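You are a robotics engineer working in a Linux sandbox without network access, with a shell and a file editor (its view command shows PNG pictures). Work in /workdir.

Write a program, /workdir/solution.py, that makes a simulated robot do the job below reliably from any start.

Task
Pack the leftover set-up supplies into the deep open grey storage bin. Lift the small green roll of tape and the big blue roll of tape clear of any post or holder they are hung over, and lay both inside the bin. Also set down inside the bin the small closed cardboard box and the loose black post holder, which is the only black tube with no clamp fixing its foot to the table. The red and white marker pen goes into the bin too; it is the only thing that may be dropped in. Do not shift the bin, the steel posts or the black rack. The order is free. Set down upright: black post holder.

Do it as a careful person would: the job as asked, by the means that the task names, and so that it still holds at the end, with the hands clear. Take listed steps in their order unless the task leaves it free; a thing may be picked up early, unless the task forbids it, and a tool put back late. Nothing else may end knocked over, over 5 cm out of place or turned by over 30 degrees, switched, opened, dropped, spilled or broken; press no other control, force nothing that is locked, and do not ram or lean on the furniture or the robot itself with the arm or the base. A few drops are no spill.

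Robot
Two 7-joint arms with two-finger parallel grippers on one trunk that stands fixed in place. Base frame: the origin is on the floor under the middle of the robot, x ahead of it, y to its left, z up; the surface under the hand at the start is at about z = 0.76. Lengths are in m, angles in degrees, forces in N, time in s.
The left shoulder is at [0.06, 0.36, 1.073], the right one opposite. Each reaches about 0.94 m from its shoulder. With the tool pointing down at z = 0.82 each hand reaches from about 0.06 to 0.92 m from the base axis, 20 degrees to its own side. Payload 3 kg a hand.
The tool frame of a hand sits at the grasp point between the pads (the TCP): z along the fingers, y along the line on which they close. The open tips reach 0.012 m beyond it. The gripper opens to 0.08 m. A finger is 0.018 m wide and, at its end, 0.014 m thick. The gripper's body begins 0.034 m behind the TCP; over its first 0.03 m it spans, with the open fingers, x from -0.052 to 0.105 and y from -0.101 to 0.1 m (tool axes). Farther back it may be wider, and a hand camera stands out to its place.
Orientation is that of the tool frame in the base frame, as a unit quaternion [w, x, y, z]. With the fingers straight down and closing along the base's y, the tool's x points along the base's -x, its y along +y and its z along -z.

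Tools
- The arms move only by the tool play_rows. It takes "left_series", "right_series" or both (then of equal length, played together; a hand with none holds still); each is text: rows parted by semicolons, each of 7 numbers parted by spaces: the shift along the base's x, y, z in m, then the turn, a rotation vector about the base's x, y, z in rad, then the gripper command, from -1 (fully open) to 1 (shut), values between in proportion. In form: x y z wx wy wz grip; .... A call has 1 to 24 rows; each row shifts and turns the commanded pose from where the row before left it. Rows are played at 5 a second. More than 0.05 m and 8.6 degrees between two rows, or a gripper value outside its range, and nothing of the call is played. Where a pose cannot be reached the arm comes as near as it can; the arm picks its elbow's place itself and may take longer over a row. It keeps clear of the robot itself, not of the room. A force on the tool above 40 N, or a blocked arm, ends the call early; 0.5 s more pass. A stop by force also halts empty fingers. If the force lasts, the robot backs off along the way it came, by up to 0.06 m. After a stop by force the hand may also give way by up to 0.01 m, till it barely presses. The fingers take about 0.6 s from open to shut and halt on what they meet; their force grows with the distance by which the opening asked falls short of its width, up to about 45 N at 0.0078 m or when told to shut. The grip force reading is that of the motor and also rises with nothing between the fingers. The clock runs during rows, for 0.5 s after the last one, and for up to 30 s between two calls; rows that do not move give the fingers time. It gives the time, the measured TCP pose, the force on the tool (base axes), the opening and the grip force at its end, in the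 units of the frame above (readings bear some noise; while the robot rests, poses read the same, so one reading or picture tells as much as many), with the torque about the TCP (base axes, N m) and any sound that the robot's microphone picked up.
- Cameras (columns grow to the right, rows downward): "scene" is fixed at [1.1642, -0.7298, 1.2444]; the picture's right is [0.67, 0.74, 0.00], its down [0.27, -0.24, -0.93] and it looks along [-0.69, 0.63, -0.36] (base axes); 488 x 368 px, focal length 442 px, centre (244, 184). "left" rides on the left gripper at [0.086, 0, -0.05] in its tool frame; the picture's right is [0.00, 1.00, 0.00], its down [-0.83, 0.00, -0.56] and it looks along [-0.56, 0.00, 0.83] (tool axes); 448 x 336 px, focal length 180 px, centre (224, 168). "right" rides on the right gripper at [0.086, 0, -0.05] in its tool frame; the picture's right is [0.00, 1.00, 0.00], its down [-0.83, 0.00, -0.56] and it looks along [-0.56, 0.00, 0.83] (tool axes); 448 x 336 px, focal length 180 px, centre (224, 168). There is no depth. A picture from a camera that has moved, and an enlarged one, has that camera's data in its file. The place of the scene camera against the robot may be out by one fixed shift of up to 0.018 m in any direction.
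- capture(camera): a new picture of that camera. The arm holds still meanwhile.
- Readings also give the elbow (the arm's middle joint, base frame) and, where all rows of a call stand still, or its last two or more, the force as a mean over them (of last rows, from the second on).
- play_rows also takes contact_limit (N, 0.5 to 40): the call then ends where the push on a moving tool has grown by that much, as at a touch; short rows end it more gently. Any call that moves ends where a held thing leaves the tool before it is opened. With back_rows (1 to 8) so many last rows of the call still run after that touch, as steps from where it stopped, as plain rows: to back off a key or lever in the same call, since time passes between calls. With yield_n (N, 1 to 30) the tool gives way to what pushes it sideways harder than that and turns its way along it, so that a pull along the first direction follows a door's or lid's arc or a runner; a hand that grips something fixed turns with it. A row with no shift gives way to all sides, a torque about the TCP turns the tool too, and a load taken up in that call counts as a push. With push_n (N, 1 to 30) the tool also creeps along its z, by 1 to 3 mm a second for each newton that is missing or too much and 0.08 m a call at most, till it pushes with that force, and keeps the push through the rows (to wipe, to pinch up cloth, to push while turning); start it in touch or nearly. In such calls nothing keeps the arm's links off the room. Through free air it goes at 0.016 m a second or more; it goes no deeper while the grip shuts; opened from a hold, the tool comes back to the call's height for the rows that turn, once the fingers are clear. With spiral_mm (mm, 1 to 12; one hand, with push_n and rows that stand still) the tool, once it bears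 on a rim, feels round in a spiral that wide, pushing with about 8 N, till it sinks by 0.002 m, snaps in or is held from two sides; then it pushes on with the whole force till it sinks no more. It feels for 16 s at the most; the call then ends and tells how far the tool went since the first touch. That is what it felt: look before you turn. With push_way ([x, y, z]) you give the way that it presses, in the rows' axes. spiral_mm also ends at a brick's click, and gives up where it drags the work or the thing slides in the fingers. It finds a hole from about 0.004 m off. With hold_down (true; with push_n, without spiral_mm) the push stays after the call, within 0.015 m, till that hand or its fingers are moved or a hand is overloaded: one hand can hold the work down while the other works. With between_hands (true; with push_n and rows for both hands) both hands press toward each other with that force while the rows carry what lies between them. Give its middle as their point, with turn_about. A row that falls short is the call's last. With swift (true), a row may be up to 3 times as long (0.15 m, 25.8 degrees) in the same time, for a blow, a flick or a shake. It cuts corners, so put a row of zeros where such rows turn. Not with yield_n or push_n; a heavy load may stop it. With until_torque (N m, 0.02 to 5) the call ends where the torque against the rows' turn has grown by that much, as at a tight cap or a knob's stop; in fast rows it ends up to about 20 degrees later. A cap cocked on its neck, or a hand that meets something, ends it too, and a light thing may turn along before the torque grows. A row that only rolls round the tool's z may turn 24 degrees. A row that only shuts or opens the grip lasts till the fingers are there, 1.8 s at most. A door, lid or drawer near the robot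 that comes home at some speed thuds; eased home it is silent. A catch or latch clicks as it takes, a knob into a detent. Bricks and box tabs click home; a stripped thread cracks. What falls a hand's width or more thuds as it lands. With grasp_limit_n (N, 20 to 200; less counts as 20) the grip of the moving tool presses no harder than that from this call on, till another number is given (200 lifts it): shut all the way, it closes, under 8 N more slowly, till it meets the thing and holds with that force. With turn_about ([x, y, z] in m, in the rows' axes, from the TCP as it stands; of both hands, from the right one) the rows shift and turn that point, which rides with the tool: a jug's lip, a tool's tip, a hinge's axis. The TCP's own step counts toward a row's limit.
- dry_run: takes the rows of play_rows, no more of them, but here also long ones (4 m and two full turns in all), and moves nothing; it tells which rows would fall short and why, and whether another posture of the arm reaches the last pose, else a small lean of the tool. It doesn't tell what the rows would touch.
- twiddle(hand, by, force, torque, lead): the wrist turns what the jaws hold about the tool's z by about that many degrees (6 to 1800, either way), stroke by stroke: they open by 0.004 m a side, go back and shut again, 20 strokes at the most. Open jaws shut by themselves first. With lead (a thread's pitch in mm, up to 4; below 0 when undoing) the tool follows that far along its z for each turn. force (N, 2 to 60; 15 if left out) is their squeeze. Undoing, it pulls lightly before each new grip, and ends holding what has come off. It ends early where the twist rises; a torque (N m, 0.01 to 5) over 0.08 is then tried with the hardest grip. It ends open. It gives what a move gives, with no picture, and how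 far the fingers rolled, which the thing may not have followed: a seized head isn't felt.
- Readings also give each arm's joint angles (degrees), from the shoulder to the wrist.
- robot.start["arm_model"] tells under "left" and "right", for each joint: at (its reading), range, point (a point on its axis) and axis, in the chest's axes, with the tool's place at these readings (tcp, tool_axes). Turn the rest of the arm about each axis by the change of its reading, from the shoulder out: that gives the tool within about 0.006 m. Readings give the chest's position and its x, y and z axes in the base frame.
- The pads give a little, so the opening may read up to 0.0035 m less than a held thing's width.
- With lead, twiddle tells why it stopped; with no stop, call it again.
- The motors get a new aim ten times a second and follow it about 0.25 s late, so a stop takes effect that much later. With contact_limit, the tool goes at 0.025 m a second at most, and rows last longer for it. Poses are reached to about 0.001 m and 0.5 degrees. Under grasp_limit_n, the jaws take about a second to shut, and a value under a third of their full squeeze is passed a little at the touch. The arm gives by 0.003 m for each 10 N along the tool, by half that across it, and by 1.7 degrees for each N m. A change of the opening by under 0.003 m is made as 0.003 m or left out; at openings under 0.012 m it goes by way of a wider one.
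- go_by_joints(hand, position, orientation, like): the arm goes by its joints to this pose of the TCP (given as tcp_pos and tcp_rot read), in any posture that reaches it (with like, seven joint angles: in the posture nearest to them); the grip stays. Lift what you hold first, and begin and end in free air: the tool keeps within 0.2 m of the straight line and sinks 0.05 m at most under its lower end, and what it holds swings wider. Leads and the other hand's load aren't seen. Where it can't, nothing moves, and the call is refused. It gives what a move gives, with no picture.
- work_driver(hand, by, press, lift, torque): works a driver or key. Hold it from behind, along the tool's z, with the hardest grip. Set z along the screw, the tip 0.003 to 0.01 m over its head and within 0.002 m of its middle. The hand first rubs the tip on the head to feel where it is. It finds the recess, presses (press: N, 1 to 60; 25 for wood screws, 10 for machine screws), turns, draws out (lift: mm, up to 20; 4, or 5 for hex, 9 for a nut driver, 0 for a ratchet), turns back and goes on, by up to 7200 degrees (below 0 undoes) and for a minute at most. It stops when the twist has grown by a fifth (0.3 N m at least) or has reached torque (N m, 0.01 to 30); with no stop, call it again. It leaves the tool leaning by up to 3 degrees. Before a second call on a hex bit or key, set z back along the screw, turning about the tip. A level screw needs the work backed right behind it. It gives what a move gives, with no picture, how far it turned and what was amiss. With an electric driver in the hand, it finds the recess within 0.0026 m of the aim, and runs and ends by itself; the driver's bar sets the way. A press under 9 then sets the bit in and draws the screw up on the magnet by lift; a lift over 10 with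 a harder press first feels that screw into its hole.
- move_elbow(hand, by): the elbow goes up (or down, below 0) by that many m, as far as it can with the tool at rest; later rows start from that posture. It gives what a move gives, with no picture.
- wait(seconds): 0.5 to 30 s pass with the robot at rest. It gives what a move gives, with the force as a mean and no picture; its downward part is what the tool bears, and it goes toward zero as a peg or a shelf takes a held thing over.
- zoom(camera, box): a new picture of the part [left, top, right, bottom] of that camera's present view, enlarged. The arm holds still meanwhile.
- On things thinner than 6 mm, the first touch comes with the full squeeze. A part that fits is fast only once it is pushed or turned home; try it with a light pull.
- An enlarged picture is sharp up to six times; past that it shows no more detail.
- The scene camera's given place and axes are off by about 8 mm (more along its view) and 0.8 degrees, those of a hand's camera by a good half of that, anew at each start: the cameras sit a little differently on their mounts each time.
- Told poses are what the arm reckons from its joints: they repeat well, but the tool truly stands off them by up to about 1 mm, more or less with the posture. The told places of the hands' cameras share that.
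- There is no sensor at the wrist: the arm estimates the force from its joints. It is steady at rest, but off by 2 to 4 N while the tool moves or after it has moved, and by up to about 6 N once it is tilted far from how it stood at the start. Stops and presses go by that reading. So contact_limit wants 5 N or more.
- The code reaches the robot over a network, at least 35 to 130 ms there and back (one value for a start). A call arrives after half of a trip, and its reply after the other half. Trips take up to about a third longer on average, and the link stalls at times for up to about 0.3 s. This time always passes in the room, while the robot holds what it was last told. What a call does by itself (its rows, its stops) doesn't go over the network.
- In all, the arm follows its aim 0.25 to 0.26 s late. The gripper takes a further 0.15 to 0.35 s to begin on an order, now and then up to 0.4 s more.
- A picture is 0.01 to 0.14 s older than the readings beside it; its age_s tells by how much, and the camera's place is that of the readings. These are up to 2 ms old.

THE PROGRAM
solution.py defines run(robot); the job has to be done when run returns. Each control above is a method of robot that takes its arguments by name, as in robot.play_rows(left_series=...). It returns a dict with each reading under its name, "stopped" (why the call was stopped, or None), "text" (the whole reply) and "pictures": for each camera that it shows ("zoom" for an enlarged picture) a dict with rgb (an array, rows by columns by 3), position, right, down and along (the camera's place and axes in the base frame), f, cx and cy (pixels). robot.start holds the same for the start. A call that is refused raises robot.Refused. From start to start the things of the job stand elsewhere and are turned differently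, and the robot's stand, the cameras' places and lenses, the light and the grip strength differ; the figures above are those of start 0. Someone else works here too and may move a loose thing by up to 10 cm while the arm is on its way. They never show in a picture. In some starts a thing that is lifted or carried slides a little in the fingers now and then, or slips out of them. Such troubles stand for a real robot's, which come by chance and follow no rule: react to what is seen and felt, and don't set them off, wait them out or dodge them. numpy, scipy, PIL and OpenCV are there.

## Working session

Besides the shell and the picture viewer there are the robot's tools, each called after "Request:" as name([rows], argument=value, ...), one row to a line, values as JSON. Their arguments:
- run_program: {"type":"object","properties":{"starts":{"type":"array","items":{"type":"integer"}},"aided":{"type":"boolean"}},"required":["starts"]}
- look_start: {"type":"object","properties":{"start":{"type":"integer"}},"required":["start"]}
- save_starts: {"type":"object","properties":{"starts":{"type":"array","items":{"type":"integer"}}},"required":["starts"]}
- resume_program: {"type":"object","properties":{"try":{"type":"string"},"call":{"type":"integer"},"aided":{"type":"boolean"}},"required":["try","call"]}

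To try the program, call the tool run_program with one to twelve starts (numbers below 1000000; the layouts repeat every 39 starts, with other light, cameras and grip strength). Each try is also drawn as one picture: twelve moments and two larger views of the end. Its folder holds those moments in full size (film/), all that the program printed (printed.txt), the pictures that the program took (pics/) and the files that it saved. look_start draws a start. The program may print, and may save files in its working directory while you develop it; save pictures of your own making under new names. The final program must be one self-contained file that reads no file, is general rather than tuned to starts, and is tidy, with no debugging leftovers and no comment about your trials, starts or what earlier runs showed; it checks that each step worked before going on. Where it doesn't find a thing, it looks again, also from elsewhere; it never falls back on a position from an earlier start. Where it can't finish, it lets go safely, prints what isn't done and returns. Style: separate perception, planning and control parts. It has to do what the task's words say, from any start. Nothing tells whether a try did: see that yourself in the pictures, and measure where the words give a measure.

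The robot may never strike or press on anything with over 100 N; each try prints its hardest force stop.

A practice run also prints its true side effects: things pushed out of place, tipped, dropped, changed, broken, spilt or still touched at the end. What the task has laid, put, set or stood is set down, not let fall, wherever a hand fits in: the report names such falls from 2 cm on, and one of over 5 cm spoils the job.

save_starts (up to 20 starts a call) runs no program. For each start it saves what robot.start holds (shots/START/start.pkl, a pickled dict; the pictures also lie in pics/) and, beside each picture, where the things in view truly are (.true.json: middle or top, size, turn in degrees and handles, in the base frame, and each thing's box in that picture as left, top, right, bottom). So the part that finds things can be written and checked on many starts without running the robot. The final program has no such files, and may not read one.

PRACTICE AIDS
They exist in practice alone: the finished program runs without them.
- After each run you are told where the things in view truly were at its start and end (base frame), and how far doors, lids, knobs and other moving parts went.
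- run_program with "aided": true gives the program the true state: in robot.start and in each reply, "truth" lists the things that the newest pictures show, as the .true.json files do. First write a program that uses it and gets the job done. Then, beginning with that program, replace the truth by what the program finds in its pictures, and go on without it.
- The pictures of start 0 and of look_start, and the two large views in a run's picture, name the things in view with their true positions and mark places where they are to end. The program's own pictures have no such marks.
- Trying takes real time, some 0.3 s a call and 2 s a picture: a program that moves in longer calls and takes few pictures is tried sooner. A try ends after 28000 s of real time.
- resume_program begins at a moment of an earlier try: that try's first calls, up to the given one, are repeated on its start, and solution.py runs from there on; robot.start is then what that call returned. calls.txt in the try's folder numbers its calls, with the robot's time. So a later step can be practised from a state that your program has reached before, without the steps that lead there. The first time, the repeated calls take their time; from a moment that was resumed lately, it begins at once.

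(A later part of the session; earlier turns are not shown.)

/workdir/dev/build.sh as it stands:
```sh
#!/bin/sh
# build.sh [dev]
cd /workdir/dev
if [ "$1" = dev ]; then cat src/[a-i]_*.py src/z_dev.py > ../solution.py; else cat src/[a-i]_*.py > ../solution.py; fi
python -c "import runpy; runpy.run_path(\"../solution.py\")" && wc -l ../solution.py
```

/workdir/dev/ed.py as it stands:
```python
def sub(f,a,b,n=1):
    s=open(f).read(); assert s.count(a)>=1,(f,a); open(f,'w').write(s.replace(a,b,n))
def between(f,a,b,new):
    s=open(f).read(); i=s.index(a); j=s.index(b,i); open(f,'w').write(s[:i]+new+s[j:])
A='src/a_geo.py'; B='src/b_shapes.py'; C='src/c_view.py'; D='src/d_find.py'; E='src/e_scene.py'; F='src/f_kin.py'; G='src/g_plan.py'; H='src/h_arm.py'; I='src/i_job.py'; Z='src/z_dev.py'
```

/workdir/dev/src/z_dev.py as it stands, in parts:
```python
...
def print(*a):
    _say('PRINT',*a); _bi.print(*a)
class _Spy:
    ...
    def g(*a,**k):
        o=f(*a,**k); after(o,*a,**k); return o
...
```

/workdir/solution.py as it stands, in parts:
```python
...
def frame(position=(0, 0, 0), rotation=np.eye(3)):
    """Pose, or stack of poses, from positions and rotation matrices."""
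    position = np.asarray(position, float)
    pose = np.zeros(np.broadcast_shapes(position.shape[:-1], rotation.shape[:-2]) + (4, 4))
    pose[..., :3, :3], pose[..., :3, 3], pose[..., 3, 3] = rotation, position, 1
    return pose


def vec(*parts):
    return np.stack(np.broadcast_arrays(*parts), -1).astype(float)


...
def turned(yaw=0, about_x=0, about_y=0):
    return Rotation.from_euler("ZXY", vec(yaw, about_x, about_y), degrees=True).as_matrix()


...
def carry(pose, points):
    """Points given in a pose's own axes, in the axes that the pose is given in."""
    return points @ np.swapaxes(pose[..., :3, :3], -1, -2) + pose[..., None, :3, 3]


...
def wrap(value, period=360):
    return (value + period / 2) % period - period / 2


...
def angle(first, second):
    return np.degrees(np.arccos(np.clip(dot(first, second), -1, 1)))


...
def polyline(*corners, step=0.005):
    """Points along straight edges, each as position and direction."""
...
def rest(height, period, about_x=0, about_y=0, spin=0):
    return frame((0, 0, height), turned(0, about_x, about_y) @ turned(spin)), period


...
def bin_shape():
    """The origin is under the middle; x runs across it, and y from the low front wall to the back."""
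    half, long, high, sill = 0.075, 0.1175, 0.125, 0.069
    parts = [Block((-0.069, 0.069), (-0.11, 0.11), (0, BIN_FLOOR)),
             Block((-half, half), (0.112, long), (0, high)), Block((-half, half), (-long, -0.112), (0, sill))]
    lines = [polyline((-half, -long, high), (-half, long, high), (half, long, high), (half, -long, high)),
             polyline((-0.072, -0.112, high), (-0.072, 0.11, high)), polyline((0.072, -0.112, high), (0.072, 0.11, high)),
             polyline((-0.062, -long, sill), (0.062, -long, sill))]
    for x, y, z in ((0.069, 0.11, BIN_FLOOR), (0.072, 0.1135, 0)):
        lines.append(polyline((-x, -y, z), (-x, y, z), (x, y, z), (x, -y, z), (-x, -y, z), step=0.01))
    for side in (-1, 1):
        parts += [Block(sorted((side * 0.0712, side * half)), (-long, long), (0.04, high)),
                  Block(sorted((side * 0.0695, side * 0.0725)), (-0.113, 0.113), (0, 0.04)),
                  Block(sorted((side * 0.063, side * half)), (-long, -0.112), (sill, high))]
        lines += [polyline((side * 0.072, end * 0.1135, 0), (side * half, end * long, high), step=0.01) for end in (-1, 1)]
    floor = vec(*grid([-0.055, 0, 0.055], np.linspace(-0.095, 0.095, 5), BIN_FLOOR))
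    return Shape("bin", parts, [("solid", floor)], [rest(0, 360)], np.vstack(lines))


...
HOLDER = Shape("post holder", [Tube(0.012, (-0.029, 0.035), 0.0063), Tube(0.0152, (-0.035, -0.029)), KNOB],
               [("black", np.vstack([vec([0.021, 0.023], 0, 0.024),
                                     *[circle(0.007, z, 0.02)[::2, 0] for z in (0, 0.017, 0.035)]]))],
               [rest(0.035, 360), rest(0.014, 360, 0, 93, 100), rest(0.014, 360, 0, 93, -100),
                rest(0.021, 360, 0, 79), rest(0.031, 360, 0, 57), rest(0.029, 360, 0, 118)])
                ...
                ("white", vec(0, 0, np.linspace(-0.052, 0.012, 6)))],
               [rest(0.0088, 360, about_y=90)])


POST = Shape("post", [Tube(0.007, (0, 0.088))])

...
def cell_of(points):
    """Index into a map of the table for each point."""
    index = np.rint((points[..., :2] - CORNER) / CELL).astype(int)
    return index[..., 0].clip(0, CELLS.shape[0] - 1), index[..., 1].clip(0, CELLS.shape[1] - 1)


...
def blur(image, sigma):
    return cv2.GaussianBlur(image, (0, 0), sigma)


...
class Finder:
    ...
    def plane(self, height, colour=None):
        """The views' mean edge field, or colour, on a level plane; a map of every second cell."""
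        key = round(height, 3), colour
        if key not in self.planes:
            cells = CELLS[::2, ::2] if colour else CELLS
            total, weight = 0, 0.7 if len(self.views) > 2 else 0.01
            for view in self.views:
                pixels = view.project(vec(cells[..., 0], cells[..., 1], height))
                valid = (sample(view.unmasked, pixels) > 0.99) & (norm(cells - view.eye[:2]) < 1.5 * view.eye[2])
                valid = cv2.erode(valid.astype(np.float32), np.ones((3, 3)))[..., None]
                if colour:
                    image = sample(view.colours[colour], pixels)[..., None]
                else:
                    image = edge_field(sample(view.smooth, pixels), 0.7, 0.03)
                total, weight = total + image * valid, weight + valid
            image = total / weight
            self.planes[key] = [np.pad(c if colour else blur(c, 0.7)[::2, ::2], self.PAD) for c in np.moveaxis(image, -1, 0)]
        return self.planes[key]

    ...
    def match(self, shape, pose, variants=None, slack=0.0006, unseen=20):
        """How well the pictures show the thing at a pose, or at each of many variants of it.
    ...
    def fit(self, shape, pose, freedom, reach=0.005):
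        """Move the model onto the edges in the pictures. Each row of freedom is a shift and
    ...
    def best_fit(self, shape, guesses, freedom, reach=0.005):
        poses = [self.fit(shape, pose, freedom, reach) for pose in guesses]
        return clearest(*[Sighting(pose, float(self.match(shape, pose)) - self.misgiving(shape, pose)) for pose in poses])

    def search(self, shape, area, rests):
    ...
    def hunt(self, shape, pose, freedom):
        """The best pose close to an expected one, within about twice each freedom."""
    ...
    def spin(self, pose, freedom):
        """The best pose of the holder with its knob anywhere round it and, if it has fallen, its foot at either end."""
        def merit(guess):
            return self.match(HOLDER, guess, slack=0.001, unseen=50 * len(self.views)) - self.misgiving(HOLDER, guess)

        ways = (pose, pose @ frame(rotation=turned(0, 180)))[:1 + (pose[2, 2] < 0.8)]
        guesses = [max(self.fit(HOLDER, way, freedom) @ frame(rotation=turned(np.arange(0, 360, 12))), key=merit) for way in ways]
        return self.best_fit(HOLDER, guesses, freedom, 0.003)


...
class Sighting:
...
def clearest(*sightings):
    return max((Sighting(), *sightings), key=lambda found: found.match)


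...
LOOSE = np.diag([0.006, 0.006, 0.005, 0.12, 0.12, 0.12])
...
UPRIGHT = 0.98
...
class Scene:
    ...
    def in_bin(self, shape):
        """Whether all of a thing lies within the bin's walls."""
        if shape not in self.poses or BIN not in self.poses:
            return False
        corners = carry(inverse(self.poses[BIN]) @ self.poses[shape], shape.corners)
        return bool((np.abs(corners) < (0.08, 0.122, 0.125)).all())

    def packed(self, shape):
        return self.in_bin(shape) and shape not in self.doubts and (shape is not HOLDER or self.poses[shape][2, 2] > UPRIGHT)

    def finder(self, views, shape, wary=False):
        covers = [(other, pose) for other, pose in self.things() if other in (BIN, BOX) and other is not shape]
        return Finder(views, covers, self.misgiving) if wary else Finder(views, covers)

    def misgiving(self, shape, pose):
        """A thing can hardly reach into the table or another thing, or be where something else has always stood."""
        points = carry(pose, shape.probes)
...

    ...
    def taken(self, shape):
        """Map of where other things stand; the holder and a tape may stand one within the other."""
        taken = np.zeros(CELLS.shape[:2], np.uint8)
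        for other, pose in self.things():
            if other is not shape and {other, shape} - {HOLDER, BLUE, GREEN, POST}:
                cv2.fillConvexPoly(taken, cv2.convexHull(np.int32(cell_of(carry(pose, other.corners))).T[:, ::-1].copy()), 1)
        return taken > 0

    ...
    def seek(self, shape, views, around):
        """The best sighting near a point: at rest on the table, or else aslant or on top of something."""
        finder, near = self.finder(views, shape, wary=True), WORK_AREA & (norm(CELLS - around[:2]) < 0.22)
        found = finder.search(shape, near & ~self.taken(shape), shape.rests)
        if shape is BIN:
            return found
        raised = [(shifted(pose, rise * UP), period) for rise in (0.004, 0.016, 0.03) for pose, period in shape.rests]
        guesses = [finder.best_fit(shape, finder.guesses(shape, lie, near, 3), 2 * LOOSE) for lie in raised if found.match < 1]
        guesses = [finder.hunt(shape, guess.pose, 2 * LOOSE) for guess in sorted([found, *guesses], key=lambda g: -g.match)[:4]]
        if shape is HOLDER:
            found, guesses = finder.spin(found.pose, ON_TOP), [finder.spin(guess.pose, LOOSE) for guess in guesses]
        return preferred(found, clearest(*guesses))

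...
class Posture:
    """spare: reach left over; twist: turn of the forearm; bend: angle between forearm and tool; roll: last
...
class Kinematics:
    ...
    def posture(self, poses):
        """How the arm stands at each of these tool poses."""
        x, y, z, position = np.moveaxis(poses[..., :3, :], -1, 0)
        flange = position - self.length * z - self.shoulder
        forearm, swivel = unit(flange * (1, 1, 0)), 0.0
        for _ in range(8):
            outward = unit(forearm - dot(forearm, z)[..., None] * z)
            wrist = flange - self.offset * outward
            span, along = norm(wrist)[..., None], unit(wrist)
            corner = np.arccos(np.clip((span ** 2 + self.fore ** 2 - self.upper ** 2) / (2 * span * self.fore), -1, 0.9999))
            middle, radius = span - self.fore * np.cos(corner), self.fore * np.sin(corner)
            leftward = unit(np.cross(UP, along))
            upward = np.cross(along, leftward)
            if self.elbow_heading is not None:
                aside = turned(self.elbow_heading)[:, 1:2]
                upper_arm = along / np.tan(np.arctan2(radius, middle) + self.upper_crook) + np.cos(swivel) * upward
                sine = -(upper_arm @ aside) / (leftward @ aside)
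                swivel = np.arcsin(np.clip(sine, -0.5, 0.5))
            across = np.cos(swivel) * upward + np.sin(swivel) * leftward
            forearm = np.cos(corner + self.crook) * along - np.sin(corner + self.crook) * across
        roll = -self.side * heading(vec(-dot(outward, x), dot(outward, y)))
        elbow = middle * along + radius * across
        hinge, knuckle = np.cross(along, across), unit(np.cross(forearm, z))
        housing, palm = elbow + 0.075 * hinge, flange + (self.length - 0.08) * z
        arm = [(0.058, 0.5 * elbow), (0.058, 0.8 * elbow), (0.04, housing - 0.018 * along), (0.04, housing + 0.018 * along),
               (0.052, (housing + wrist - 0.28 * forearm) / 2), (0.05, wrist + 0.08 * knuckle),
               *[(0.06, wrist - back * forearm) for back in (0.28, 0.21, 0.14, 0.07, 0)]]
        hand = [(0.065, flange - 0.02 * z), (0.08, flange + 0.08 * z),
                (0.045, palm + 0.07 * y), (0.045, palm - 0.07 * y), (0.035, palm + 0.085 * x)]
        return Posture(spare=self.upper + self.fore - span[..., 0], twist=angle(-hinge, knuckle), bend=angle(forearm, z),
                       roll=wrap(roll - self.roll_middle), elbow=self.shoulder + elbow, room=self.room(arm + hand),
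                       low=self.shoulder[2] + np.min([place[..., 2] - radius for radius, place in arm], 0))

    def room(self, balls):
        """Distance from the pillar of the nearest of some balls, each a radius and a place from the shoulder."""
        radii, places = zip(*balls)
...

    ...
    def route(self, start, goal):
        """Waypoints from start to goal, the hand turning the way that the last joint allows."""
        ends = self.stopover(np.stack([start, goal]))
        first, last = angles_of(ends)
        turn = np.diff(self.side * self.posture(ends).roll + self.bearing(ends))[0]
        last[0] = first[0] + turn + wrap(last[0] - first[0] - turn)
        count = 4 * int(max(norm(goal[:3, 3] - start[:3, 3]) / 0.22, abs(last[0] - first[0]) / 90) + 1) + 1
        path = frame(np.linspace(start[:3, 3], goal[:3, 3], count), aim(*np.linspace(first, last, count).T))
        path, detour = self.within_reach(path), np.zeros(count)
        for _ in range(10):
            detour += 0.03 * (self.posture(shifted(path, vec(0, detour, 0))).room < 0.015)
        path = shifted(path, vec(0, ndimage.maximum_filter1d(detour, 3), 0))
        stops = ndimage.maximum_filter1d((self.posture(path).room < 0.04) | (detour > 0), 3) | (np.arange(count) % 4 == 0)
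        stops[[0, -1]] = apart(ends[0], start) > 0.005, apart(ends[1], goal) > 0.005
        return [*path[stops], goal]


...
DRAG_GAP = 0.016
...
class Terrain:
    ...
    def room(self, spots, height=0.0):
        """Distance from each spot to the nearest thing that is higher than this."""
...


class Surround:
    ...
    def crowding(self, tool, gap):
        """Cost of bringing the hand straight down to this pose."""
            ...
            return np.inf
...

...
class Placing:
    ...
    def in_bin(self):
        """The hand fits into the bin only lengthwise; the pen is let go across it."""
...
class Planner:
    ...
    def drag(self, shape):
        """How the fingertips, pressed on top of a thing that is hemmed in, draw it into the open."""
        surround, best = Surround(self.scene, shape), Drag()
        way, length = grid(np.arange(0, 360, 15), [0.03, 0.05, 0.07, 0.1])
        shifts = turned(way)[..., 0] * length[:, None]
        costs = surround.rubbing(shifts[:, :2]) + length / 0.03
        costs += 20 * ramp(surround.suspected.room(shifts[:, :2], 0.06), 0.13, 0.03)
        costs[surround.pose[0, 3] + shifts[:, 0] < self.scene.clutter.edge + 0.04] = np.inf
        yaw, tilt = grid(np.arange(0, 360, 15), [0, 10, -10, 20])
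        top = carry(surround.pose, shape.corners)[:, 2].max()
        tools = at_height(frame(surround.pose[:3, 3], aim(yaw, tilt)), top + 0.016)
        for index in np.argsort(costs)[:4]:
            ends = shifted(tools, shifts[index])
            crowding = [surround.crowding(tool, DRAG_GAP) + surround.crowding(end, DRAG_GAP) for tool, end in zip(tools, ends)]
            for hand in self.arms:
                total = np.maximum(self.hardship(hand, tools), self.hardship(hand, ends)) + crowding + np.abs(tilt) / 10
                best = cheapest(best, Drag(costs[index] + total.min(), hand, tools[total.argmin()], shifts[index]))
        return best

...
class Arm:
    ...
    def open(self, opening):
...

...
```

```bash
cd /workdir/dev; python - <<'E'
from ed import *
sub(B,'''             polyline((-0.072, -0.112, high), (-0.072, 0.11, high)), polyline((0.072, -0.112, high), (0.072, 0.11, high)),
''','''             *[polyline((x, -0.112, high), (x, 0.11, high)) for x in (-0.072, 0.072)],
''')
sub(B,'''        lines += [polyline((side * 0.072, end * 0.1135, 0), (side * half, end * long, high), step=0.01) for end in (-1, 1)]
''','''        for end in (-1, 1):
            lines.append(polyline((side * 0.072, end * 0.1135, 0), (side * half, end * long, high), step=0.01))
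''')
sub(D,'''            image = total / weight
            self.planes[key] = [np.pad(c if colour else blur(c, 0.7)[::2, ::2], self.PAD) for c in np.moveaxis(image, -1, 0)]
''','''            layers = np.moveaxis(total / weight, -1, 0)
            self.planes[key] = [np.pad(layer if colour else blur(layer, 0.7)[::2, ::2], self.PAD) for layer in layers]
''')
sub(D,'''        return clearest(*[Sighting(pose, float(self.match(shape, pose)) - self.misgiving(shape, pose)) for pose in poses])
''','''        matches = [float(self.match(shape, pose)) - self.misgiving(shape, pose) for pose in poses]
        return clearest(*map(Sighting, poses, matches))
''')
sub(D,'''        guesses = [max(self.fit(HOLDER, way, freedom) @ frame(rotation=turned(np.arange(0, 360, 12))), key=merit) for way in ways]
''','''        spins = frame(rotation=turned(np.arange(0, 360, 12)))
        guesses = [max(self.fit(HOLDER, way, freedom) @ spins, key=merit) for way in ways]
''')
sub(E,'''        return self.in_bin(shape) and shape not in self.doubts and (shape is not HOLDER or self.poses[shape][2, 2] > UPRIGHT)
''','''        inside = self.in_bin(shape) and shape not in self.doubts
        return inside and (shape is not HOLDER or self.poses[shape][2, 2] > UPRIGHT)
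''')
sub(E,'''                cv2.fillConvexPoly(taken, cv2.convexHull(np.int32(cell_of(carry(pose, other.corners))).T[:, ::-1].copy()), 1)
''','''                rows, columns = cell_of(carry(pose, other.corners))
                cv2.fillConvexPoly(taken, cv2.convexHull(np.int32(vec(columns, rows))), 1)
''')
sub(E,'''        guesses = [finder.best_fit(shape, finder.guesses(shape, lie, near, 3), 2 * LOOSE) for lie in raised if found.match < 1]
        guesses = [finder.hunt(shape, guess.pose, 2 * LOOSE) for guess in sorted([found, *guesses], key=lambda g: -g.match)[:4]]
''','''        fits = [finder.best_fit(shape, finder.guesses(shape, lie, near, 3), 2 * LOOSE)
                for lie in raised if found.match < 1]
        ranked = sorted([found, *fits], key=lambda fit: -fit.match)
        guesses = [finder.hunt(shape, fit.pose, 2 * LOOSE) for fit in ranked[:4]]
''')
sub(F,'''            corner = np.arccos(np.clip((span ** 2 + self.fore ** 2 - self.upper ** 2) / (2 * span * self.fore), -1, 0.9999))
''','''            cosine = (span ** 2 + self.fore ** 2 - self.upper ** 2) / (2 * span * self.fore)
            corner = np.arccos(np.clip(cosine, -1, 0.9999))
''')
sub(F,'''        arm = [(0.058, 0.5 * elbow), (0.058, 0.8 * elbow), (0.04, housing - 0.018 * along), (0.04, housing + 0.018 * along),
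''','''        arm = [(0.058, 0.5 * elbow), (0.058, 0.8 * elbow),
               (0.04, housing - 0.018 * along), (0.04, housing + 0.018 * along),
''')
sub(F,'''        return Posture(spare=self.upper + self.fore - span[..., 0], twist=angle(-hinge, knuckle), bend=angle(forearm, z),
                       roll=wrap(roll - self.roll_middle), elbow=self.shoulder + elbow, room=self.room(arm + hand),
''','''        return Posture(spare=self.upper + self.fore - span[..., 0], twist=angle(-hinge, knuckle),
                       bend=angle(forearm, z), roll=wrap(roll - self.roll_middle),
                       elbow=self.shoulder + elbow, room=self.room(arm + hand),
''')
sub(F,'''        stops = ndimage.maximum_filter1d((self.posture(path).room < 0.04) | (detour > 0), 3) | (np.arange(count) % 4 == 0)
''','''        close = (self.posture(path).room < 0.04) | (detour > 0)
        stops = ndimage.maximum_filter1d(close, 3) | (np.arange(count) % 4 == 0)
''')
sub(G,'''            crowding = [surround.crowding(tool, DRAG_GAP) + surround.crowding(end, DRAG_GAP) for tool, end in zip(tools, ends)]
''','''            crowding = [sum(surround.crowding(pose, DRAG_GAP) for pose in pair) for pair in zip(tools, ends)]
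''')
sub(B,'''               [rest(0.0088, 360, about_y=90)])


POST =''','''               [rest(0.0088, 360, about_y=90)])
POST =''')
E
./build.sh; awk 'length>120{print FILENAME":"NR": "length}' ../solution.py; grep -n "^# [A-Z]" ../solution.py; grep -n -B3 "^# =====" ../solution.py | grep -c . ; python - <<'E'
import re
s=open('/workdir/solution.py').read()
for m in re.finditer(r'(\n*)# =+\n# (.*)\n',s): print(len(m[1]),m[2])
print(re.findall(r'#(?! ===).*',s)[-12:])
E
```

```text
1851 ../solution.py
24:# Geometry
127:# Models of the things
335:# Perception: pictures, the table and what stands on it
555:# Perception: finding a thing and fitting its model to the pictures' edges
767:# Perception: what is known about the room
920:# Planning: how an arm stands
1065:# Planning: room on the table, grips and places
1471:# Control: one arm and what it holds
1609:# Control: the job
62
3 Geometry
3 Models of the things
1 Perception: pictures, the table and what stands on it
1 Perception: finding a thing and fitting its model to the pictures' edges
3 Perception: what is known about the room
3 Planning: how an arm stands
3 Planning: room on the table, grips and places
3 Control: one arm and what it holds
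3 Control: the job
['# Geometry', '# Models of the things', '# Perception: pictures, the table and what stands on it', "# Perception: finding a thing and fitting its model to the pictures' edges", "# so close, it lies in the hand's shadow", '# Perception: what is known about the room', '# Planning: how an arm stands', '# Planning: room on the table, grips and places', '# Control: one arm and what it holds', '# Control: the job']
```

```bash
cd /workdir/dev; for f in src/c_view.py src/d_find.py; do printf '\n\n' | cat - $f > t && mv t $f; done; ./build.sh; rm -rf src_v6; cp -r src src_v6; python -c "print([n%39 for n in [1003,1007,1011,1016,1020,1024,1028,1033,1037,1041,1045,1049]])"
```

```text
1855 ../solution.py
[28, 32, 36, 2, 6, 10, 14, 19, 23, 27, 31, 35]
```

Request:
run_program(starts=[1003,1007,1011,1016,1020,1023,1028,1033,1037,1040,1043,1044], aided=false)

```text
start 1003: the program ran to its end; ended at 441 s after 260 calls; force stops 0; side effects: none; picture: runs/034_start1003/film.png
truly, at the start (base frame, m): masking tape middle [0.67, 0.233, 0.772], turned -90.0 degrees; parts bin top [0.586, -0.049, 0.764], turned -168.0 degrees; short screw box middle [0.7, -0.28, 0.785], turned 111.0 degrees; insulating tape middle [0.81, 0.435, 0.784], turned -90.0 degrees; tall post holder middle [0.666, 0.25, 0.795], turned -90.0 degrees; marker pen middle [0.61, 0.414, 0.769], turned -84.0 degrees; parts bin middle [0.586, -0.049, 0.822], turned -168.0 degrees; beam shutter middle [0.86, -0.242, 0.865], slid to 0.0 (shut 0.0, open 0.025)
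truly, at the end (base frame, m): masking tape middle [0.582, -0.085, 0.776], turned -69.0 degrees; parts bin top [0.586, -0.049, 0.764], turned -168.0 degrees; short screw box middle [0.592, 0.011, 0.789], turned -167.0 degrees; insulating tape middle [0.586, -0.086, 0.773], turned -148.0 degrees; tall post holder middle [0.53, 0.001, 0.799], turned -160.0 degrees; marker pen middle [0.597, -0.09, 0.798], turned -67.0 degrees; parts bin middle [0.586, -0.049, 0.822], turned -168.0 degrees
truly, parts that move: beam shutter slides from 0 (shut) to 25 (open) mm: 0 at the start, 0 to 0 on the way, 0 at the end; upper mirror knob turns from 0 (shut) to 120 (open) degrees: 0 at the start, 0 to 0 on the way, 0 at the end; lower mirror knob turns from 0 (shut) to 120 (open) degrees: 0 at the start, 0 to 0 on the way, 0 at the end; waveplate lever turns from 0 (shut) to 46 (open) degrees: -0 at the start, -0 to -0 on the way, -0 at the end; filter wheel turns from 0 (shut) to 270 (open) degrees: 0 at the start, 0 to 0 on the way, 0 at the end
Everything is in the bin.

start 1007: the program ran to its end; ended at 658 s after 361 calls; force stops 0; side effects: none; picture: runs/034_start1007/film.png
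truly, at the start (base frame, m): masking tape middle [0.62, 0.083, 0.772], turned -90.0 degrees; parts bin top [0.553, -0.117, 0.764], turned -106.0 degrees; short screw box middle [0.679, -0.359, 0.785], turned 102.0 degrees; insulating tape middle [0.76, 0.285, 0.784], turned -90.0 degrees; tall post holder middle [0.615, 0.1, 0.795], turned -90.0 degrees; marker pen middle [0.541, 0.233, 0.769], turned 103.0 degrees; parts bin middle [0.553, -0.117, 0.822], turned -106.0 degrees; beam shutter middle [0.81, -0.392, 0.865], slid to 0.0 (shut 0.0, open 0.025); upper mirror knob middle [0.767, 0.068, 0.862], turned to 0.0 degrees (shut 0.0, open 120.0); filter wheel middle [0.834, -0.318, 0.845], turned to 0.0 degrees (shut 0.0, open 270.0)
truly, at the end (base frame, m): masking tape middle [0.589, -0.122, 0.776], turned 113.0 degrees; parts bin top [0.553, -0.117, 0.764], turned -106.0 degrees; short screw box middle [0.504, -0.08, 0.789], turned -109.0 degrees; insulating tape middle [0.591, -0.121, 0.773], turned 60.0 degrees; tall post holder middle [0.482, -0.14, 0.799], turned -98.0 degrees; marker pen middle [0.592, -0.127, 0.799], turned -23.0 degrees; parts bin middle [0.553, -0.117, 0.822], turned -106.0 degrees
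truly, parts that move: beam shutter slides from 0 (shut) to 25 (open) mm: 0 at the start, 0 to 0 on the way, 0 at the end; upper mirror knob turns from 0 (shut) to 120 (open) degrees: 0 at the start, 0 to 0 on the way, 0 at the end; filter wheel turns from 0 (shut) to 270 (open) degrees: 0 at the start, 0 to 0 on the way, 0 at the end; lower mirror knob turns from 0 (shut) to 120 (open) degrees: 0 at the start, 0 to 0 on the way, 0 at the end; waveplate lever turns from 0 (shut) to 46 (open) degrees: -0 at the start, -0 to -0 on the way, -0 at the end; pump laser shutter slides from 0 (shut) to 40 (open) mm: 40 at the start, 40 to 40 on the way, 40 at the end
post holder: stopped in row 10 (left hand): the held thing left the tool; the commanded pose is now the measured one
blue tape: it is not to be seen where it was
marker pen: stopped in row 14 (right hand): the held thing left the tool; the commanded pose is now the measured one
Everything is in the bin.

start 1011: the program ran to its end; ended at 489 s after 291 calls; force stops 0; side effects: none; picture: runs/034_start1011/film.png
truly, at the start (base frame, m): masking tape middle [0.52, 0.133, 0.772], turned -90.0 degrees; short screw box middle [0.56, -0.277, 0.785], turned -28.0 degrees; insulating tape middle [0.66, 0.335, 0.784], turned -90.0 degrees; tall post holder middle [0.515, 0.15, 0.795], turned -90.0 degrees; marker pen middle [0.584, 0.513, 0.769], turned 95.0 degrees; parts bin middle [0.469, -0.043, 0.822], turned -91.0 degrees; waveplate lever middle [0.714, -0.079, 0.854], turned to -0.0 degrees (shut 0.0, open 46.0); filter wheel middle [0.734, -0.268, 0.845], turned to 0.0 degrees (shut 0.0, open 270.0); beam shutter middle [0.71, -0.342, 0.865], slid to 0.0 (shut 0.0, open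 0.025); upper mirror knob middle [0.667, 0.118, 0.862], turned to 0.0 degrees (shut 0.0, open 120.0); hex key middle [0.635, -0.19, 0.762], turned -90.0 degrees; cured mirror middle [0.633, -0.05, 0.768], turned -98.0 degrees; long optical post middle [0.66, 0.329, 0.803], turned -90.0 degrees; lower mirror knob middle [0.691, 0.142, 0.828], turned to 0.0 degrees (shut 0.0, open 120.0); short optical post middle [0.66, 0.29, 0.791], turned -90.0 degrees; beam block on its post middle [0.87, -0.26, 0.825], turned 0.0 degrees
truly, at the end (base frame, m): masking tape middle [0.5, -0.036, 0.776], turned -92.0 degrees; parts bin top [0.469, -0.044, 0.764], turned -91.0 degrees; short screw box middle [0.404, -0.022, 0.789], turned 94.0 degrees; insulating tape middle [0.503, -0.037, 0.773], turned 76.0 degrees; tall post holder middle [0.404, -0.087, 0.799], turned -81.0 degrees; marker pen middle [0.513, -0.039, 0.798], turned -180.0 degrees; parts bin middle [0.469, -0.044, 0.822], turned -91.0 degrees
truly, parts that move: waveplate lever turns from 0 (shut) to 46 (open) degrees: -0 at the start, -0 to -0 on the way, -0 at the end; filter wheel turns from 0 (shut) to 270 (open) degrees: 0 at the start, 0 to 0 on the way, 0 at the end; beam shutter slides from 0 (shut) to 25 (open) mm: 0 at the start, 0 to 0 on the way, 0 at the end; upper mirror knob turns from 0 (shut) to 120 (open) degrees: 0 at the start, 0 to 0 on the way, 0 at the end; lower mirror knob turns from 0 (shut) to 120 (open) degrees: 0 at the start, 0 to 0 on the way, 0 at the end; pump button slides from 0 (shut) to 4 (open) mm: -0 at the start, -0 to -0 on the way, -0 at the end; meter hold button slides from 0 (shut) to 4 (open) mm: -0 at the start, -0 to -0 on the way, -0 at the end; meter power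 button slides from 0 (shut) to 4 (open) mm: -0 at the start, -0 to -0 on the way, -0 at the end
Everything is in the bin.

start 1016: the program ran to its end; ended at 454 s after 258 calls; force stops 0; side effects: none; picture: runs/034_start1016/film.png
truly, at the start (base frame, m): masking tape middle [0.67, 0.133, 0.772], turned -90.0 degrees; parts bin top [0.624, -0.08, 0.764], turned 28.0 degrees; short screw box middle [0.729, -0.347, 0.785], turned 152.0 degrees; insulating tape middle [0.81, 0.335, 0.784], turned -90.0 degrees; tall post holder middle [0.665, 0.15, 0.795], turned -90.0 degrees; marker pen middle [0.556, 0.289, 0.769], turned 77.0 degrees; parts bin middle [0.624, -0.08, 0.822], turned 28.0 degrees; waveplate lever middle [0.864, -0.079, 0.854], turned to -0.0 degrees (shut 0.0, open 46.0); upper mirror knob middle [0.817, 0.118, 0.862], turned to 0.0 degrees (shut 0.0, open 120.0); beam shutter middle [0.86, -0.342, 0.865], slid to 0.0 (shut 0.0, open 0.025); hex key middle [0.785, -0.19, 0.762], turned -90.0 degrees; filter wheel middle [0.884, -0.268, 0.845], turned to 0.0 degrees (shut 0.0, open 270.0)
truly, at the end (base frame, m): masking tape middle [0.613, -0.048, 0.776], turned 129.0 degrees; parts bin top [0.623, -0.081, 0.764], turned 28.0 degrees; short screw box middle [0.669, -0.126, 0.789], turned 25.0 degrees; insulating tape middle [0.616, -0.045, 0.773], turned 43.0 degrees; tall post holder middle [0.612, -0.157, 0.799], turned 40.0 degrees; marker pen middle [0.607, -0.044, 0.798], turned -62.0 degrees; parts bin middle [0.623, -0.081, 0.822], turned 28.0 degrees
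truly, parts that move: waveplate lever turns from 0 (shut) to 46 (open) degrees: -0 at the start, -0 to -0 on the way, -0 at the end; upper mirror knob turns from 0 (shut) to 120 (open) degrees: 0 at the start, 0 to 0 on the way, 0 at the end; beam shutter slides from 0 (shut) to 25 (open) mm: 0 at the start, 0 to 0 on the way, 0 at the end; filter wheel turns from 0 (shut) to 270 (open) degrees: 0 at the start, 0 to 0 on the way, 0 at the end; lower mirror knob turns from 0 (shut) to 120 (open) degrees: 0 at the start, 0 to 0 on the way, 0 at the end; pump laser shutter slides from 0 (shut) to 40 (open) mm: 40 at the start, 40 to 40 on the way, 40 at the end
Everything is in the bin.

start 1020: the program ran to its end; ended at 558 s after 317 calls; force stops 0; side effects: none; picture: runs/034_start1020/film.png
truly, at the start (base frame, m): masking tape middle [0.62, 0.133, 0.772], turned -90.0 degrees; parts bin top [0.565, -0.082, 0.764], turned -88.0 degrees; short screw box middle [0.523, -0.415, 0.785], turned -129.0 degrees; insulating tape middle [0.76, 0.335, 0.784], turned -90.0 degrees; tall post holder middle [0.615, 0.15, 0.795], turned -90.0 degrees; marker pen middle [0.661, 0.266, 0.769], turned 47.0 degrees; parts bin middle [0.565, -0.082, 0.822], turned -88.0 degrees; upper mirror knob middle [0.767, 0.118, 0.862], turned to 0.0 degrees (shut 0.0, open 120.0); lower mirror knob middle [0.791, 0.142, 0.828], turned to 0.0 degrees (shut 0.0, open 120.0); short optical post middle [0.76, 0.29, 0.791], turned -90.0 degrees; long optical post middle [0.76, 0.329, 0.803], turned -90.0 degrees
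truly, at the end (base frame, m): masking tape middle [0.593, -0.071, 0.776], turned 134.0 degrees; parts bin top [0.565, -0.082, 0.764], turned -88.0 degrees; short screw box middle [0.503, -0.106, 0.789], turned -85.0 degrees; insulating tape middle [0.592, -0.067, 0.773], turned 134.0 degrees; tall post holder middle [0.5, -0.04, 0.799], turned -76.0 degrees; marker pen middle [0.6, -0.081, 0.798], turned -7.0 degrees; parts bin middle [0.565, -0.082, 0.822], turned -88.0 degrees
truly, parts that move: upper mirror knob turns from 0 (shut) to 120 (open) degrees: 0 at the start, 0 to 0 on the way, 0 at the end; lower mirror knob turns from 0 (shut) to 120 (open) degrees: 0 at the start, 0 to 0 on the way, 0 at the end; waveplate lever turns from 0 (shut) to 46 (open) degrees: -0 at the start, -0 to -0 on the way, -0 at the end; filter wheel turns from 0 (shut) to 270 (open) degrees: 0 at the start, 0 to 0 on the way, 0 at the end; beam shutter slides from 0 (shut) to 25 (open) mm: 0 at the start, 0 to 0 on the way, 0 at the end; pump laser shutter slides from 0 (shut) to 40 (open) mm: 40 at the start, 40 to 40 on the way, 40 at the end
blue tape: it is not to be seen where it was
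Everything is in the bin.

start 1023: the program ran to its end; ended at 519 s after 303 calls; force stops 1, the hardest at 40 N; side effects: none; picture: runs/034_start1023/film.png
truly, at the start (base frame, m): masking tape middle [0.62, 0.133, 0.772], turned -90.0 degrees; parts bin top [0.521, -0.064, 0.764], turned -7.0 degrees; short screw box middle [0.638, -0.42, 0.785], turned -88.0 degrees; insulating tape middle [0.76, 0.335, 0.784], turned -90.0 degrees; tall post holder middle [0.615, 0.15, 0.795], turned -90.0 degrees; marker pen middle [0.542, 0.381, 0.769], turned -148.0 degrees; parts bin middle [0.521, -0.064, 0.822], turned -7.0 degrees; upper mirror knob middle [0.767, 0.118, 0.862], turned to 0.0 degrees (shut 0.0, open 120.0); lower mirror knob middle [0.791, 0.142, 0.828], turned to 0.0 degrees (shut 0.0, open 120.0); beam shutter middle [0.81, -0.342, 0.865], slid to 0.0 (shut 0.0, open 0.025); short optical post middle [0.76, 0.29, 0.791], turned -90.0 degrees; long optical post middle [0.76, 0.329, 0.803], turned -90.0 degrees; hex key middle [0.735, -0.19, 0.762], turned -90.0 degrees; filter wheel middle [0.834, -0.268, 0.845], turned to 0.0 degrees (shut 0.0, open 270.0); waveplate lever middle [0.814, -0.079, 0.854], turned to -0.0 degrees (shut 0.0, open 46.0); post rack middle [0.76, 0.27, 0.773], turned -90.0 degrees
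truly, at the end (base frame, m): masking tape middle [0.517, -0.025, 0.776], turned -7.0 degrees; parts bin top [0.521, -0.064, 0.764], turned -7.0 degrees; short screw box middle [0.534, -0.125, 0.789], turned -8.0 degrees; insulating tape middle [0.517, -0.025, 0.773], turned 156.0 degrees; tall post holder middle [0.469, -0.119, 0.799], turned 6.0 degrees; marker pen middle [0.523, -0.023, 0.797], turned -99.0 degrees; parts bin middle [0.521, -0.064, 0.822], turned -7.0 degrees
truly, parts that move: upper mirror knob turns from 0 (shut) to 120 (open) degrees: 0 at the start, 0 to 0 on the way, 0 at the end; lower mirror knob turns from 0 (shut) to 120 (open) degrees: 0 at the start, 0 to 0 on the way, 0 at the end; beam shutter slides from 0 (shut) to 25 (open) mm: 0 at the start, 0 to 0 on the way, 0 at the end; filter wheel turns from 0 (shut) to 270 (open) degrees: 0 at the start, 0 to 0 on the way, 0 at the end; waveplate lever turns from 0 (shut) to 46 (open) degrees: -0 at the start, -0 to -0 on the way, -0 at the end
marker pen: the hand met something on its way down
Everything is in the bin.

start 1028: the program ran to its end; ended at 529 s after 301 calls; force stops 0; side effects: none; picture: runs/034_start1028/film.png
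truly, at the start (base frame, m): masking tape middle [0.72, 0.033, 0.772], turned -90.0 degrees; parts bin top [0.668, -0.158, 0.764], turned 79.0 degrees; short screw box middle [0.612, -0.395, 0.785], turned 149.0 degrees; insulating tape middle [0.86, 0.235, 0.784], turned -90.0 degrees; tall post holder middle [0.715, 0.05, 0.795], turned -90.0 degrees; marker pen middle [0.763, 0.24, 0.769], turned 103.0 degrees; parts bin middle [0.668, -0.158, 0.822], turned 79.0 degrees; long optical post middle [0.86, 0.229, 0.803], turned -90.0 degrees; short optical post middle [0.86, 0.19, 0.791], turned -90.0 degrees; upper mirror knob middle [0.867, 0.018, 0.862], turned to 0.0 degrees (shut 0.0, open 120.0)
truly, at the end (base frame, m): masking tape middle [0.635, -0.158, 0.776], turned 161.0 degrees; parts bin top [0.668, -0.158, 0.764], turned 79.0 degrees; short screw box middle [0.726, -0.149, 0.789], turned 88.0 degrees; insulating tape middle [0.633, -0.156, 0.773], turned 23.0 degrees; tall post holder middle [0.729, -0.214, 0.799], turned -179.0 degrees; marker pen middle [0.628, -0.144, 0.797], turned 174.0 degrees; parts bin middle [0.668, -0.158, 0.822], turned 79.0 degrees
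truly, parts that move: upper mirror knob turns from 0 (shut) to 120 (open) degrees: 0 at the start, 0 to 0 on the way, 0 at the end; lower mirror knob turns from 0 (shut) to 120 (open) degrees: 0 at the start, 0 to 0 on the way, 0 at the end; waveplate lever turns from 0 (shut) to 46 (open) degrees: -0 at the start, -0 to -0 on the way, -0 at the end; filter wheel turns from 0 (shut) to 270 (open) degrees: 0 at the start, 0 to 0 on the way, 0 at the end; beam shutter slides from 0 (shut) to 25 (open) mm: 0 at the start, 0 to 0 on the way, 0 at the end
green tape: it cannot be set down there as it is held
Everything is in the bin.

start 1033: the program ran to its end; ended at 553 s after 319 calls; force stops 0; side effects: none; picture: runs/034_start1033/film.png
truly, at the start (base frame, m): masking tape middle [0.62, 0.033, 0.772], turned -90.0 degrees; parts bin top [0.553, -0.12, 0.764], turned 90.0 degrees; short screw box middle [0.635, -0.463, 0.785], turned 159.0 degrees; insulating tape middle [0.76, 0.235, 0.784], turned -90.0 degrees; tall post holder middle [0.615, 0.05, 0.795], turned -90.0 degrees; marker pen middle [0.517, 0.185, 0.769], turned -13.0 degrees; parts bin middle [0.553, -0.12, 0.822], turned 90.0 degrees; waveplate lever middle [0.814, -0.179, 0.854], turned to -0.0 degrees (shut 0.0, open 46.0); hex key middle [0.735, -0.29, 0.762], turned -90.0 degrees; cured mirror middle [0.733, -0.15, 0.768], turned -98.0 degrees; beam shutter middle [0.81, -0.442, 0.865], slid to 0.0 (shut 0.0, open 0.025); long optical post middle [0.76, 0.229, 0.803], turned -90.0 degrees; filter wheel middle [0.834, -0.368, 0.845], turned to 0.0 degrees (shut 0.0, open 270.0); upper mirror knob middle [0.767, 0.018, 0.862], turned to 0.0 degrees (shut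 0.0, open 120.0)
truly, at the end (base frame, m): masking tape middle [0.518, -0.115, 0.776], turned -177.0 degrees; parts bin top [0.553, -0.12, 0.764], turned 90.0 degrees; short screw box middle [0.608, -0.135, 0.789], turned -102.0 degrees; insulating tape middle [0.516, -0.114, 0.773], turned 145.0 degrees; tall post holder middle [0.614, -0.075, 0.799], turned 102.0 degrees; marker pen middle [0.51, -0.113, 0.797], turned -174.0 degrees; parts bin middle [0.553, -0.12, 0.822], turned 90.0 degrees
truly, parts that move: waveplate lever turns from 0 (shut) to 46 (open) degrees: -0 at the start, -0 to -0 on the way, -0 at the end; beam shutter slides from 0 (shut) to 25 (open) mm: 0 at the start, 0 to 0 on the way, 0 at the end; filter wheel turns from 0 (shut) to 270 (open) degrees: 0 at the start, 0 to 0 on the way, 0 at the end; upper mirror knob turns from 0 (shut) to 120 (open) degrees: 0 at the start, 0 to 0 on the way, 0 at the end; lower mirror knob turns from 0 (shut) to 120 (open) degrees: 0 at the start, 0 to 0 on the way, 0 at the end
box: stopped in row 4 (right hand): the held thing left the tool; the commanded pose is now the measured one
box: stopped (right hand): the held thing left the tool; the commanded pose is now the measured one
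Everything is in the bin.

start 1037: the program ran to its end; ended at 545 s after 318 calls; force stops 0; side effects: none; picture: runs/034_start1037/film.png
truly, at the start (base frame, m): masking tape middle [0.67, 0.083, 0.772], turned -90.0 degrees; parts bin top [0.595, -0.133, 0.764], turned 89.0 degrees; short screw box middle [0.549, -0.33, 0.785], turned -74.0 degrees; insulating tape middle [0.81, 0.285, 0.784], turned -90.0 degrees; tall post holder middle [0.665, 0.1, 0.795], turned -90.0 degrees; marker pen middle [0.526, 0.394, 0.769], turned -89.0 degrees; parts bin middle [0.595, -0.133, 0.822], turned 89.0 degrees
truly, at the end (base frame, m): masking tape middle [0.556, -0.126, 0.776], turned -167.0 degrees; parts bin top [0.595, -0.133, 0.764], turned 89.0 degrees; short screw box middle [0.647, -0.152, 0.789], turned 85.0 degrees; insulating tape middle [0.554, -0.127, 0.773], turned 119.0 degrees; tall post holder middle [0.657, -0.091, 0.799], turned 98.0 degrees; marker pen middle [0.547, -0.129, 0.798], turned 32.0 degrees; parts bin middle [0.595, -0.133, 0.822], turned 89.0 degrees
truly, parts that move: upper mirror knob turns from 0 (shut) to 120 (open) degrees: 0 at the start, 0 to 0 on the way, 0 at the end; lower mirror knob turns from 0 (shut) to 120 (open) degrees: 0 at the start, 0 to 0 on the way, 0 at the end; waveplate lever turns from 0 (shut) to 46 (open) degrees: -0 at the start, -0 to -0 on the way, -0 at the end; filter wheel turns from 0 (shut) to 270 (open) degrees: 0 at the start, 0 to 0 on the way, 0 at the end; beam shutter slides from 0 (shut) to 25 (open) mm: 0 at the start, 0 to 0 on the way, 0 at the end
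blue tape: it is not to be seen where it was
box: stopped in row 11 (right hand): the held thing left the tool; the commanded pose is now the measured one
Everything is in the bin.

start 1040: the program ran to its end; ended at 466 s after 255 calls; force stops 0; side effects: none; picture: runs/034_start1040/film.png
truly, at the start (base frame, m): masking tape middle [0.67, 0.133, 0.772], turned -90.0 degrees; parts bin top [0.6, -0.11, 0.764], turned -174.0 degrees; short screw box middle [0.547, -0.332, 0.785], turned -152.0 degrees; insulating tape middle [0.81, 0.335, 0.784], turned -90.0 degrees; tall post holder middle [0.665, 0.15, 0.795], turned -90.0 degrees; marker pen middle [0.557, 0.471, 0.769], turned -72.0 degrees; parts bin middle [0.6, -0.11, 0.822], turned -174.0 degrees; long optical post middle [0.81, 0.329, 0.803], turned -90.0 degrees; short optical post middle [0.81, 0.29, 0.791], turned -90.0 degrees; upper mirror knob middle [0.817, 0.118, 0.862], turned to 0.0 degrees (shut 0.0, open 120.0); post rack middle [0.81, 0.27, 0.773], turned -90.0 degrees; lower mirror knob middle [0.841, 0.142, 0.828], turned to 0.0 degrees (shut 0.0, open 120.0); lid middle [0.82, 0.56, 0.81], turned -90.0 degrees; hex key middle [0.785, -0.19, 0.762], turned -90.0 degrees; beam shutter middle [0.86, -0.342, 0.865], slid to 0.0 (shut 0.0, open 0.025); thumbscrew middle [0.662, 0.614, 0.775], turned -90.0 degrees
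truly, at the end (base frame, m): masking tape middle [0.604, -0.153, 0.776], turned -76.0 degrees; parts bin top [0.6, -0.11, 0.764], turned -174.0 degrees; short screw box middle [0.577, -0.058, 0.789], turned 7.0 degrees; insulating tape middle [0.604, -0.155, 0.773], turned 35.0 degrees; tall post holder middle [0.639, -0.043, 0.799], turned -160.0 degrees; marker pen middle [0.595, -0.155, 0.798], turned -80.0 degrees; parts bin middle [0.6, -0.11, 0.822], turned -174.0 degrees
truly, parts that move: upper mirror knob turns from 0 (shut) to 120 (open) degrees: 0 at the start, 0 to 0 on the way, 0 at the end; lower mirror knob turns from 0 (shut) to 120 (open) degrees: 0 at the start, 0 to 0 on the way, 0 at the end; beam shutter slides from 0 (shut) to 25 (open) mm: 0 at the start, 0 to 0 on the way, 0 at the end; waveplate lever turns from 0 (shut) to 46 (open) degrees: -0 at the start, -0 to -0 on the way, -0 at the end; filter wheel turns from 0 (shut) to 270 (open) degrees: 0 at the start, 0 to 0 on the way, 0 at the end
green tape: stopped (left hand): the held thing left the tool; the commanded pose is now the measured one
Everything is in the bin.

start 1043: the program ran to its end; ended at 519 s after 275 calls; force stops 0; side effects: none; picture: runs/034_start1043/film.png
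truly, at the start (base frame, m): masking tape middle [0.72, 0.183, 0.772], turned -90.0 degrees; parts bin top [0.666, 0.023, 0.764], turned -84.0 degrees; short screw box middle [0.601, -0.223, 0.785], turned -12.0 degrees; insulating tape middle [0.86, 0.385, 0.784], turned -90.0 degrees; tall post holder middle [0.716, 0.2, 0.795], turned -90.0 degrees; marker pen middle [0.76, 0.538, 0.769], turned 10.0 degrees; parts bin middle [0.666, 0.023, 0.822], turned -84.0 degrees
truly, at the end (base frame, m): masking tape middle [0.696, 0.035, 0.776], turned -75.0 degrees; parts bin top [0.666, 0.023, 0.764], turned -84.0 degrees; short screw box middle [0.608, -0.002, 0.789], turned 100.0 degrees; insulating tape middle [0.699, 0.037, 0.773], turned 51.0 degrees; tall post holder middle [0.597, 0.063, 0.799], turned -73.0 degrees; marker pen middle [0.702, 0.027, 0.798], turned 10.0 degrees; parts bin middle [0.666, 0.023, 0.822], turned -84.0 degrees
truly, parts that move: upper mirror knob turns from 0 (shut) to 120 (open) degrees: 0 at the start, 0 to 0 on the way, 0 at the end; waveplate lever turns from 0 (shut) to 46 (open) degrees: -0 at the start, -0 to -0 on the way, -0 at the end; lower mirror knob turns from 0 (shut) to 120 (open) degrees: 0 at the start, 0 to 0 on the way, 0 at the end; filter wheel turns from 0 (shut) to 270 (open) degrees: 0 at the start, 0 to 0 on the way, 0 at the end; beam shutter slides from 0 (shut) to 25 (open) mm: 0 at the start, 0 to 0 on the way, 0 at the end
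Everything is in the bin.

start 1044: the program ran to its end; ended at 569 s after 325 calls; force stops 0; side effects: none; picture: runs/034_start1044/film.png
truly, at the start (base frame, m): masking tape middle [0.62, 0.133, 0.772], turned -90.0 degrees; parts bin top [0.594, -0.163, 0.764], turned -15.0 degrees; short screw box middle [0.622, -0.411, 0.785], turned 101.0 degrees; insulating tape middle [0.76, 0.335, 0.784], turned -90.0 degrees; tall post holder middle [0.615, 0.15, 0.795], turned -90.0 degrees; marker pen middle [0.592, 0.357, 0.769], turned -113.0 degrees; parts bin middle [0.594, -0.163, 0.822], turned -15.0 degrees; waveplate lever middle [0.814, -0.079, 0.854], turned to -0.0 degrees (shut 0.0, open 46.0); hex key middle [0.735, -0.19, 0.762], turned -90.0 degrees; beam shutter middle [0.81, -0.342, 0.865], slid to 0.0 (shut 0.0, open 0.025); filter wheel middle [0.834, -0.268, 0.845], turned to 0.0 degrees (shut 0.0, open 270.0); cured mirror middle [0.733, -0.05, 0.768], turned -98.0 degrees; upper mirror knob middle [0.767, 0.118, 0.862], turned to 0.0 degrees (shut 0.0, open 120.0)
truly, at the end (base frame, m): masking tape middle [0.615, -0.122, 0.776], turned 56.0 degrees; parts bin top [0.594, -0.163, 0.764], turned -15.0 degrees; short screw box middle [0.598, -0.227, 0.789], turned -19.0 degrees; insulating tape middle [0.614, -0.118, 0.773], turned 9.0 degrees; tall post holder middle [0.534, -0.211, 0.799], turned -2.0 degrees; marker pen middle [0.604, -0.121, 0.797], turned -105.0 degrees; parts bin middle [0.594, -0.163, 0.822], turned -15.0 degrees
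truly, parts that move: waveplate lever turns from 0 (shut) to 46 (open) degrees: -0 at the start, -0 to -0 on the way, -0 at the end; beam shutter slides from 0 (shut) to 25 (open) mm: 0 at the start, 0 to 0 on the way, 0 at the end; filter wheel turns from 0 (shut) to 270 (open) degrees: 0 at the start, 0 to 0 on the way, 0 at the end; upper mirror knob turns from 0 (shut) to 120 (open) degrees: 0 at the start, 0 to 0 on the way, 0 at the end; lower mirror knob turns from 0 (shut) to 120 (open) degrees: 0 at the start, 0 to 0 on the way, 0 at the end
blue tape: it is not to be seen where it was
Everything is in the bin.
```

```bash
cd /workdir; ls runs | tail -15; ls runs/034_start1023; cat runs/034_start1023/printed.txt; wc -l runs/034_start1023/calls.txt; wc -l solution.py
```

```text
033_start270
033_start271
033_start272
034_start1003
034_start1007
034_start1011
034_start1016
034_start1020
034_start1023
034_start1028
034_start1033
034_start1037
034_start1040
034_start1043
034_start1044
calls.txt
film
film.png
pics
printed.txt
solution.py
marker pen: the hand met something on its way down
Everything is in the bin.
303 runs/034_start1023/calls.txt
1855 solution.py
```

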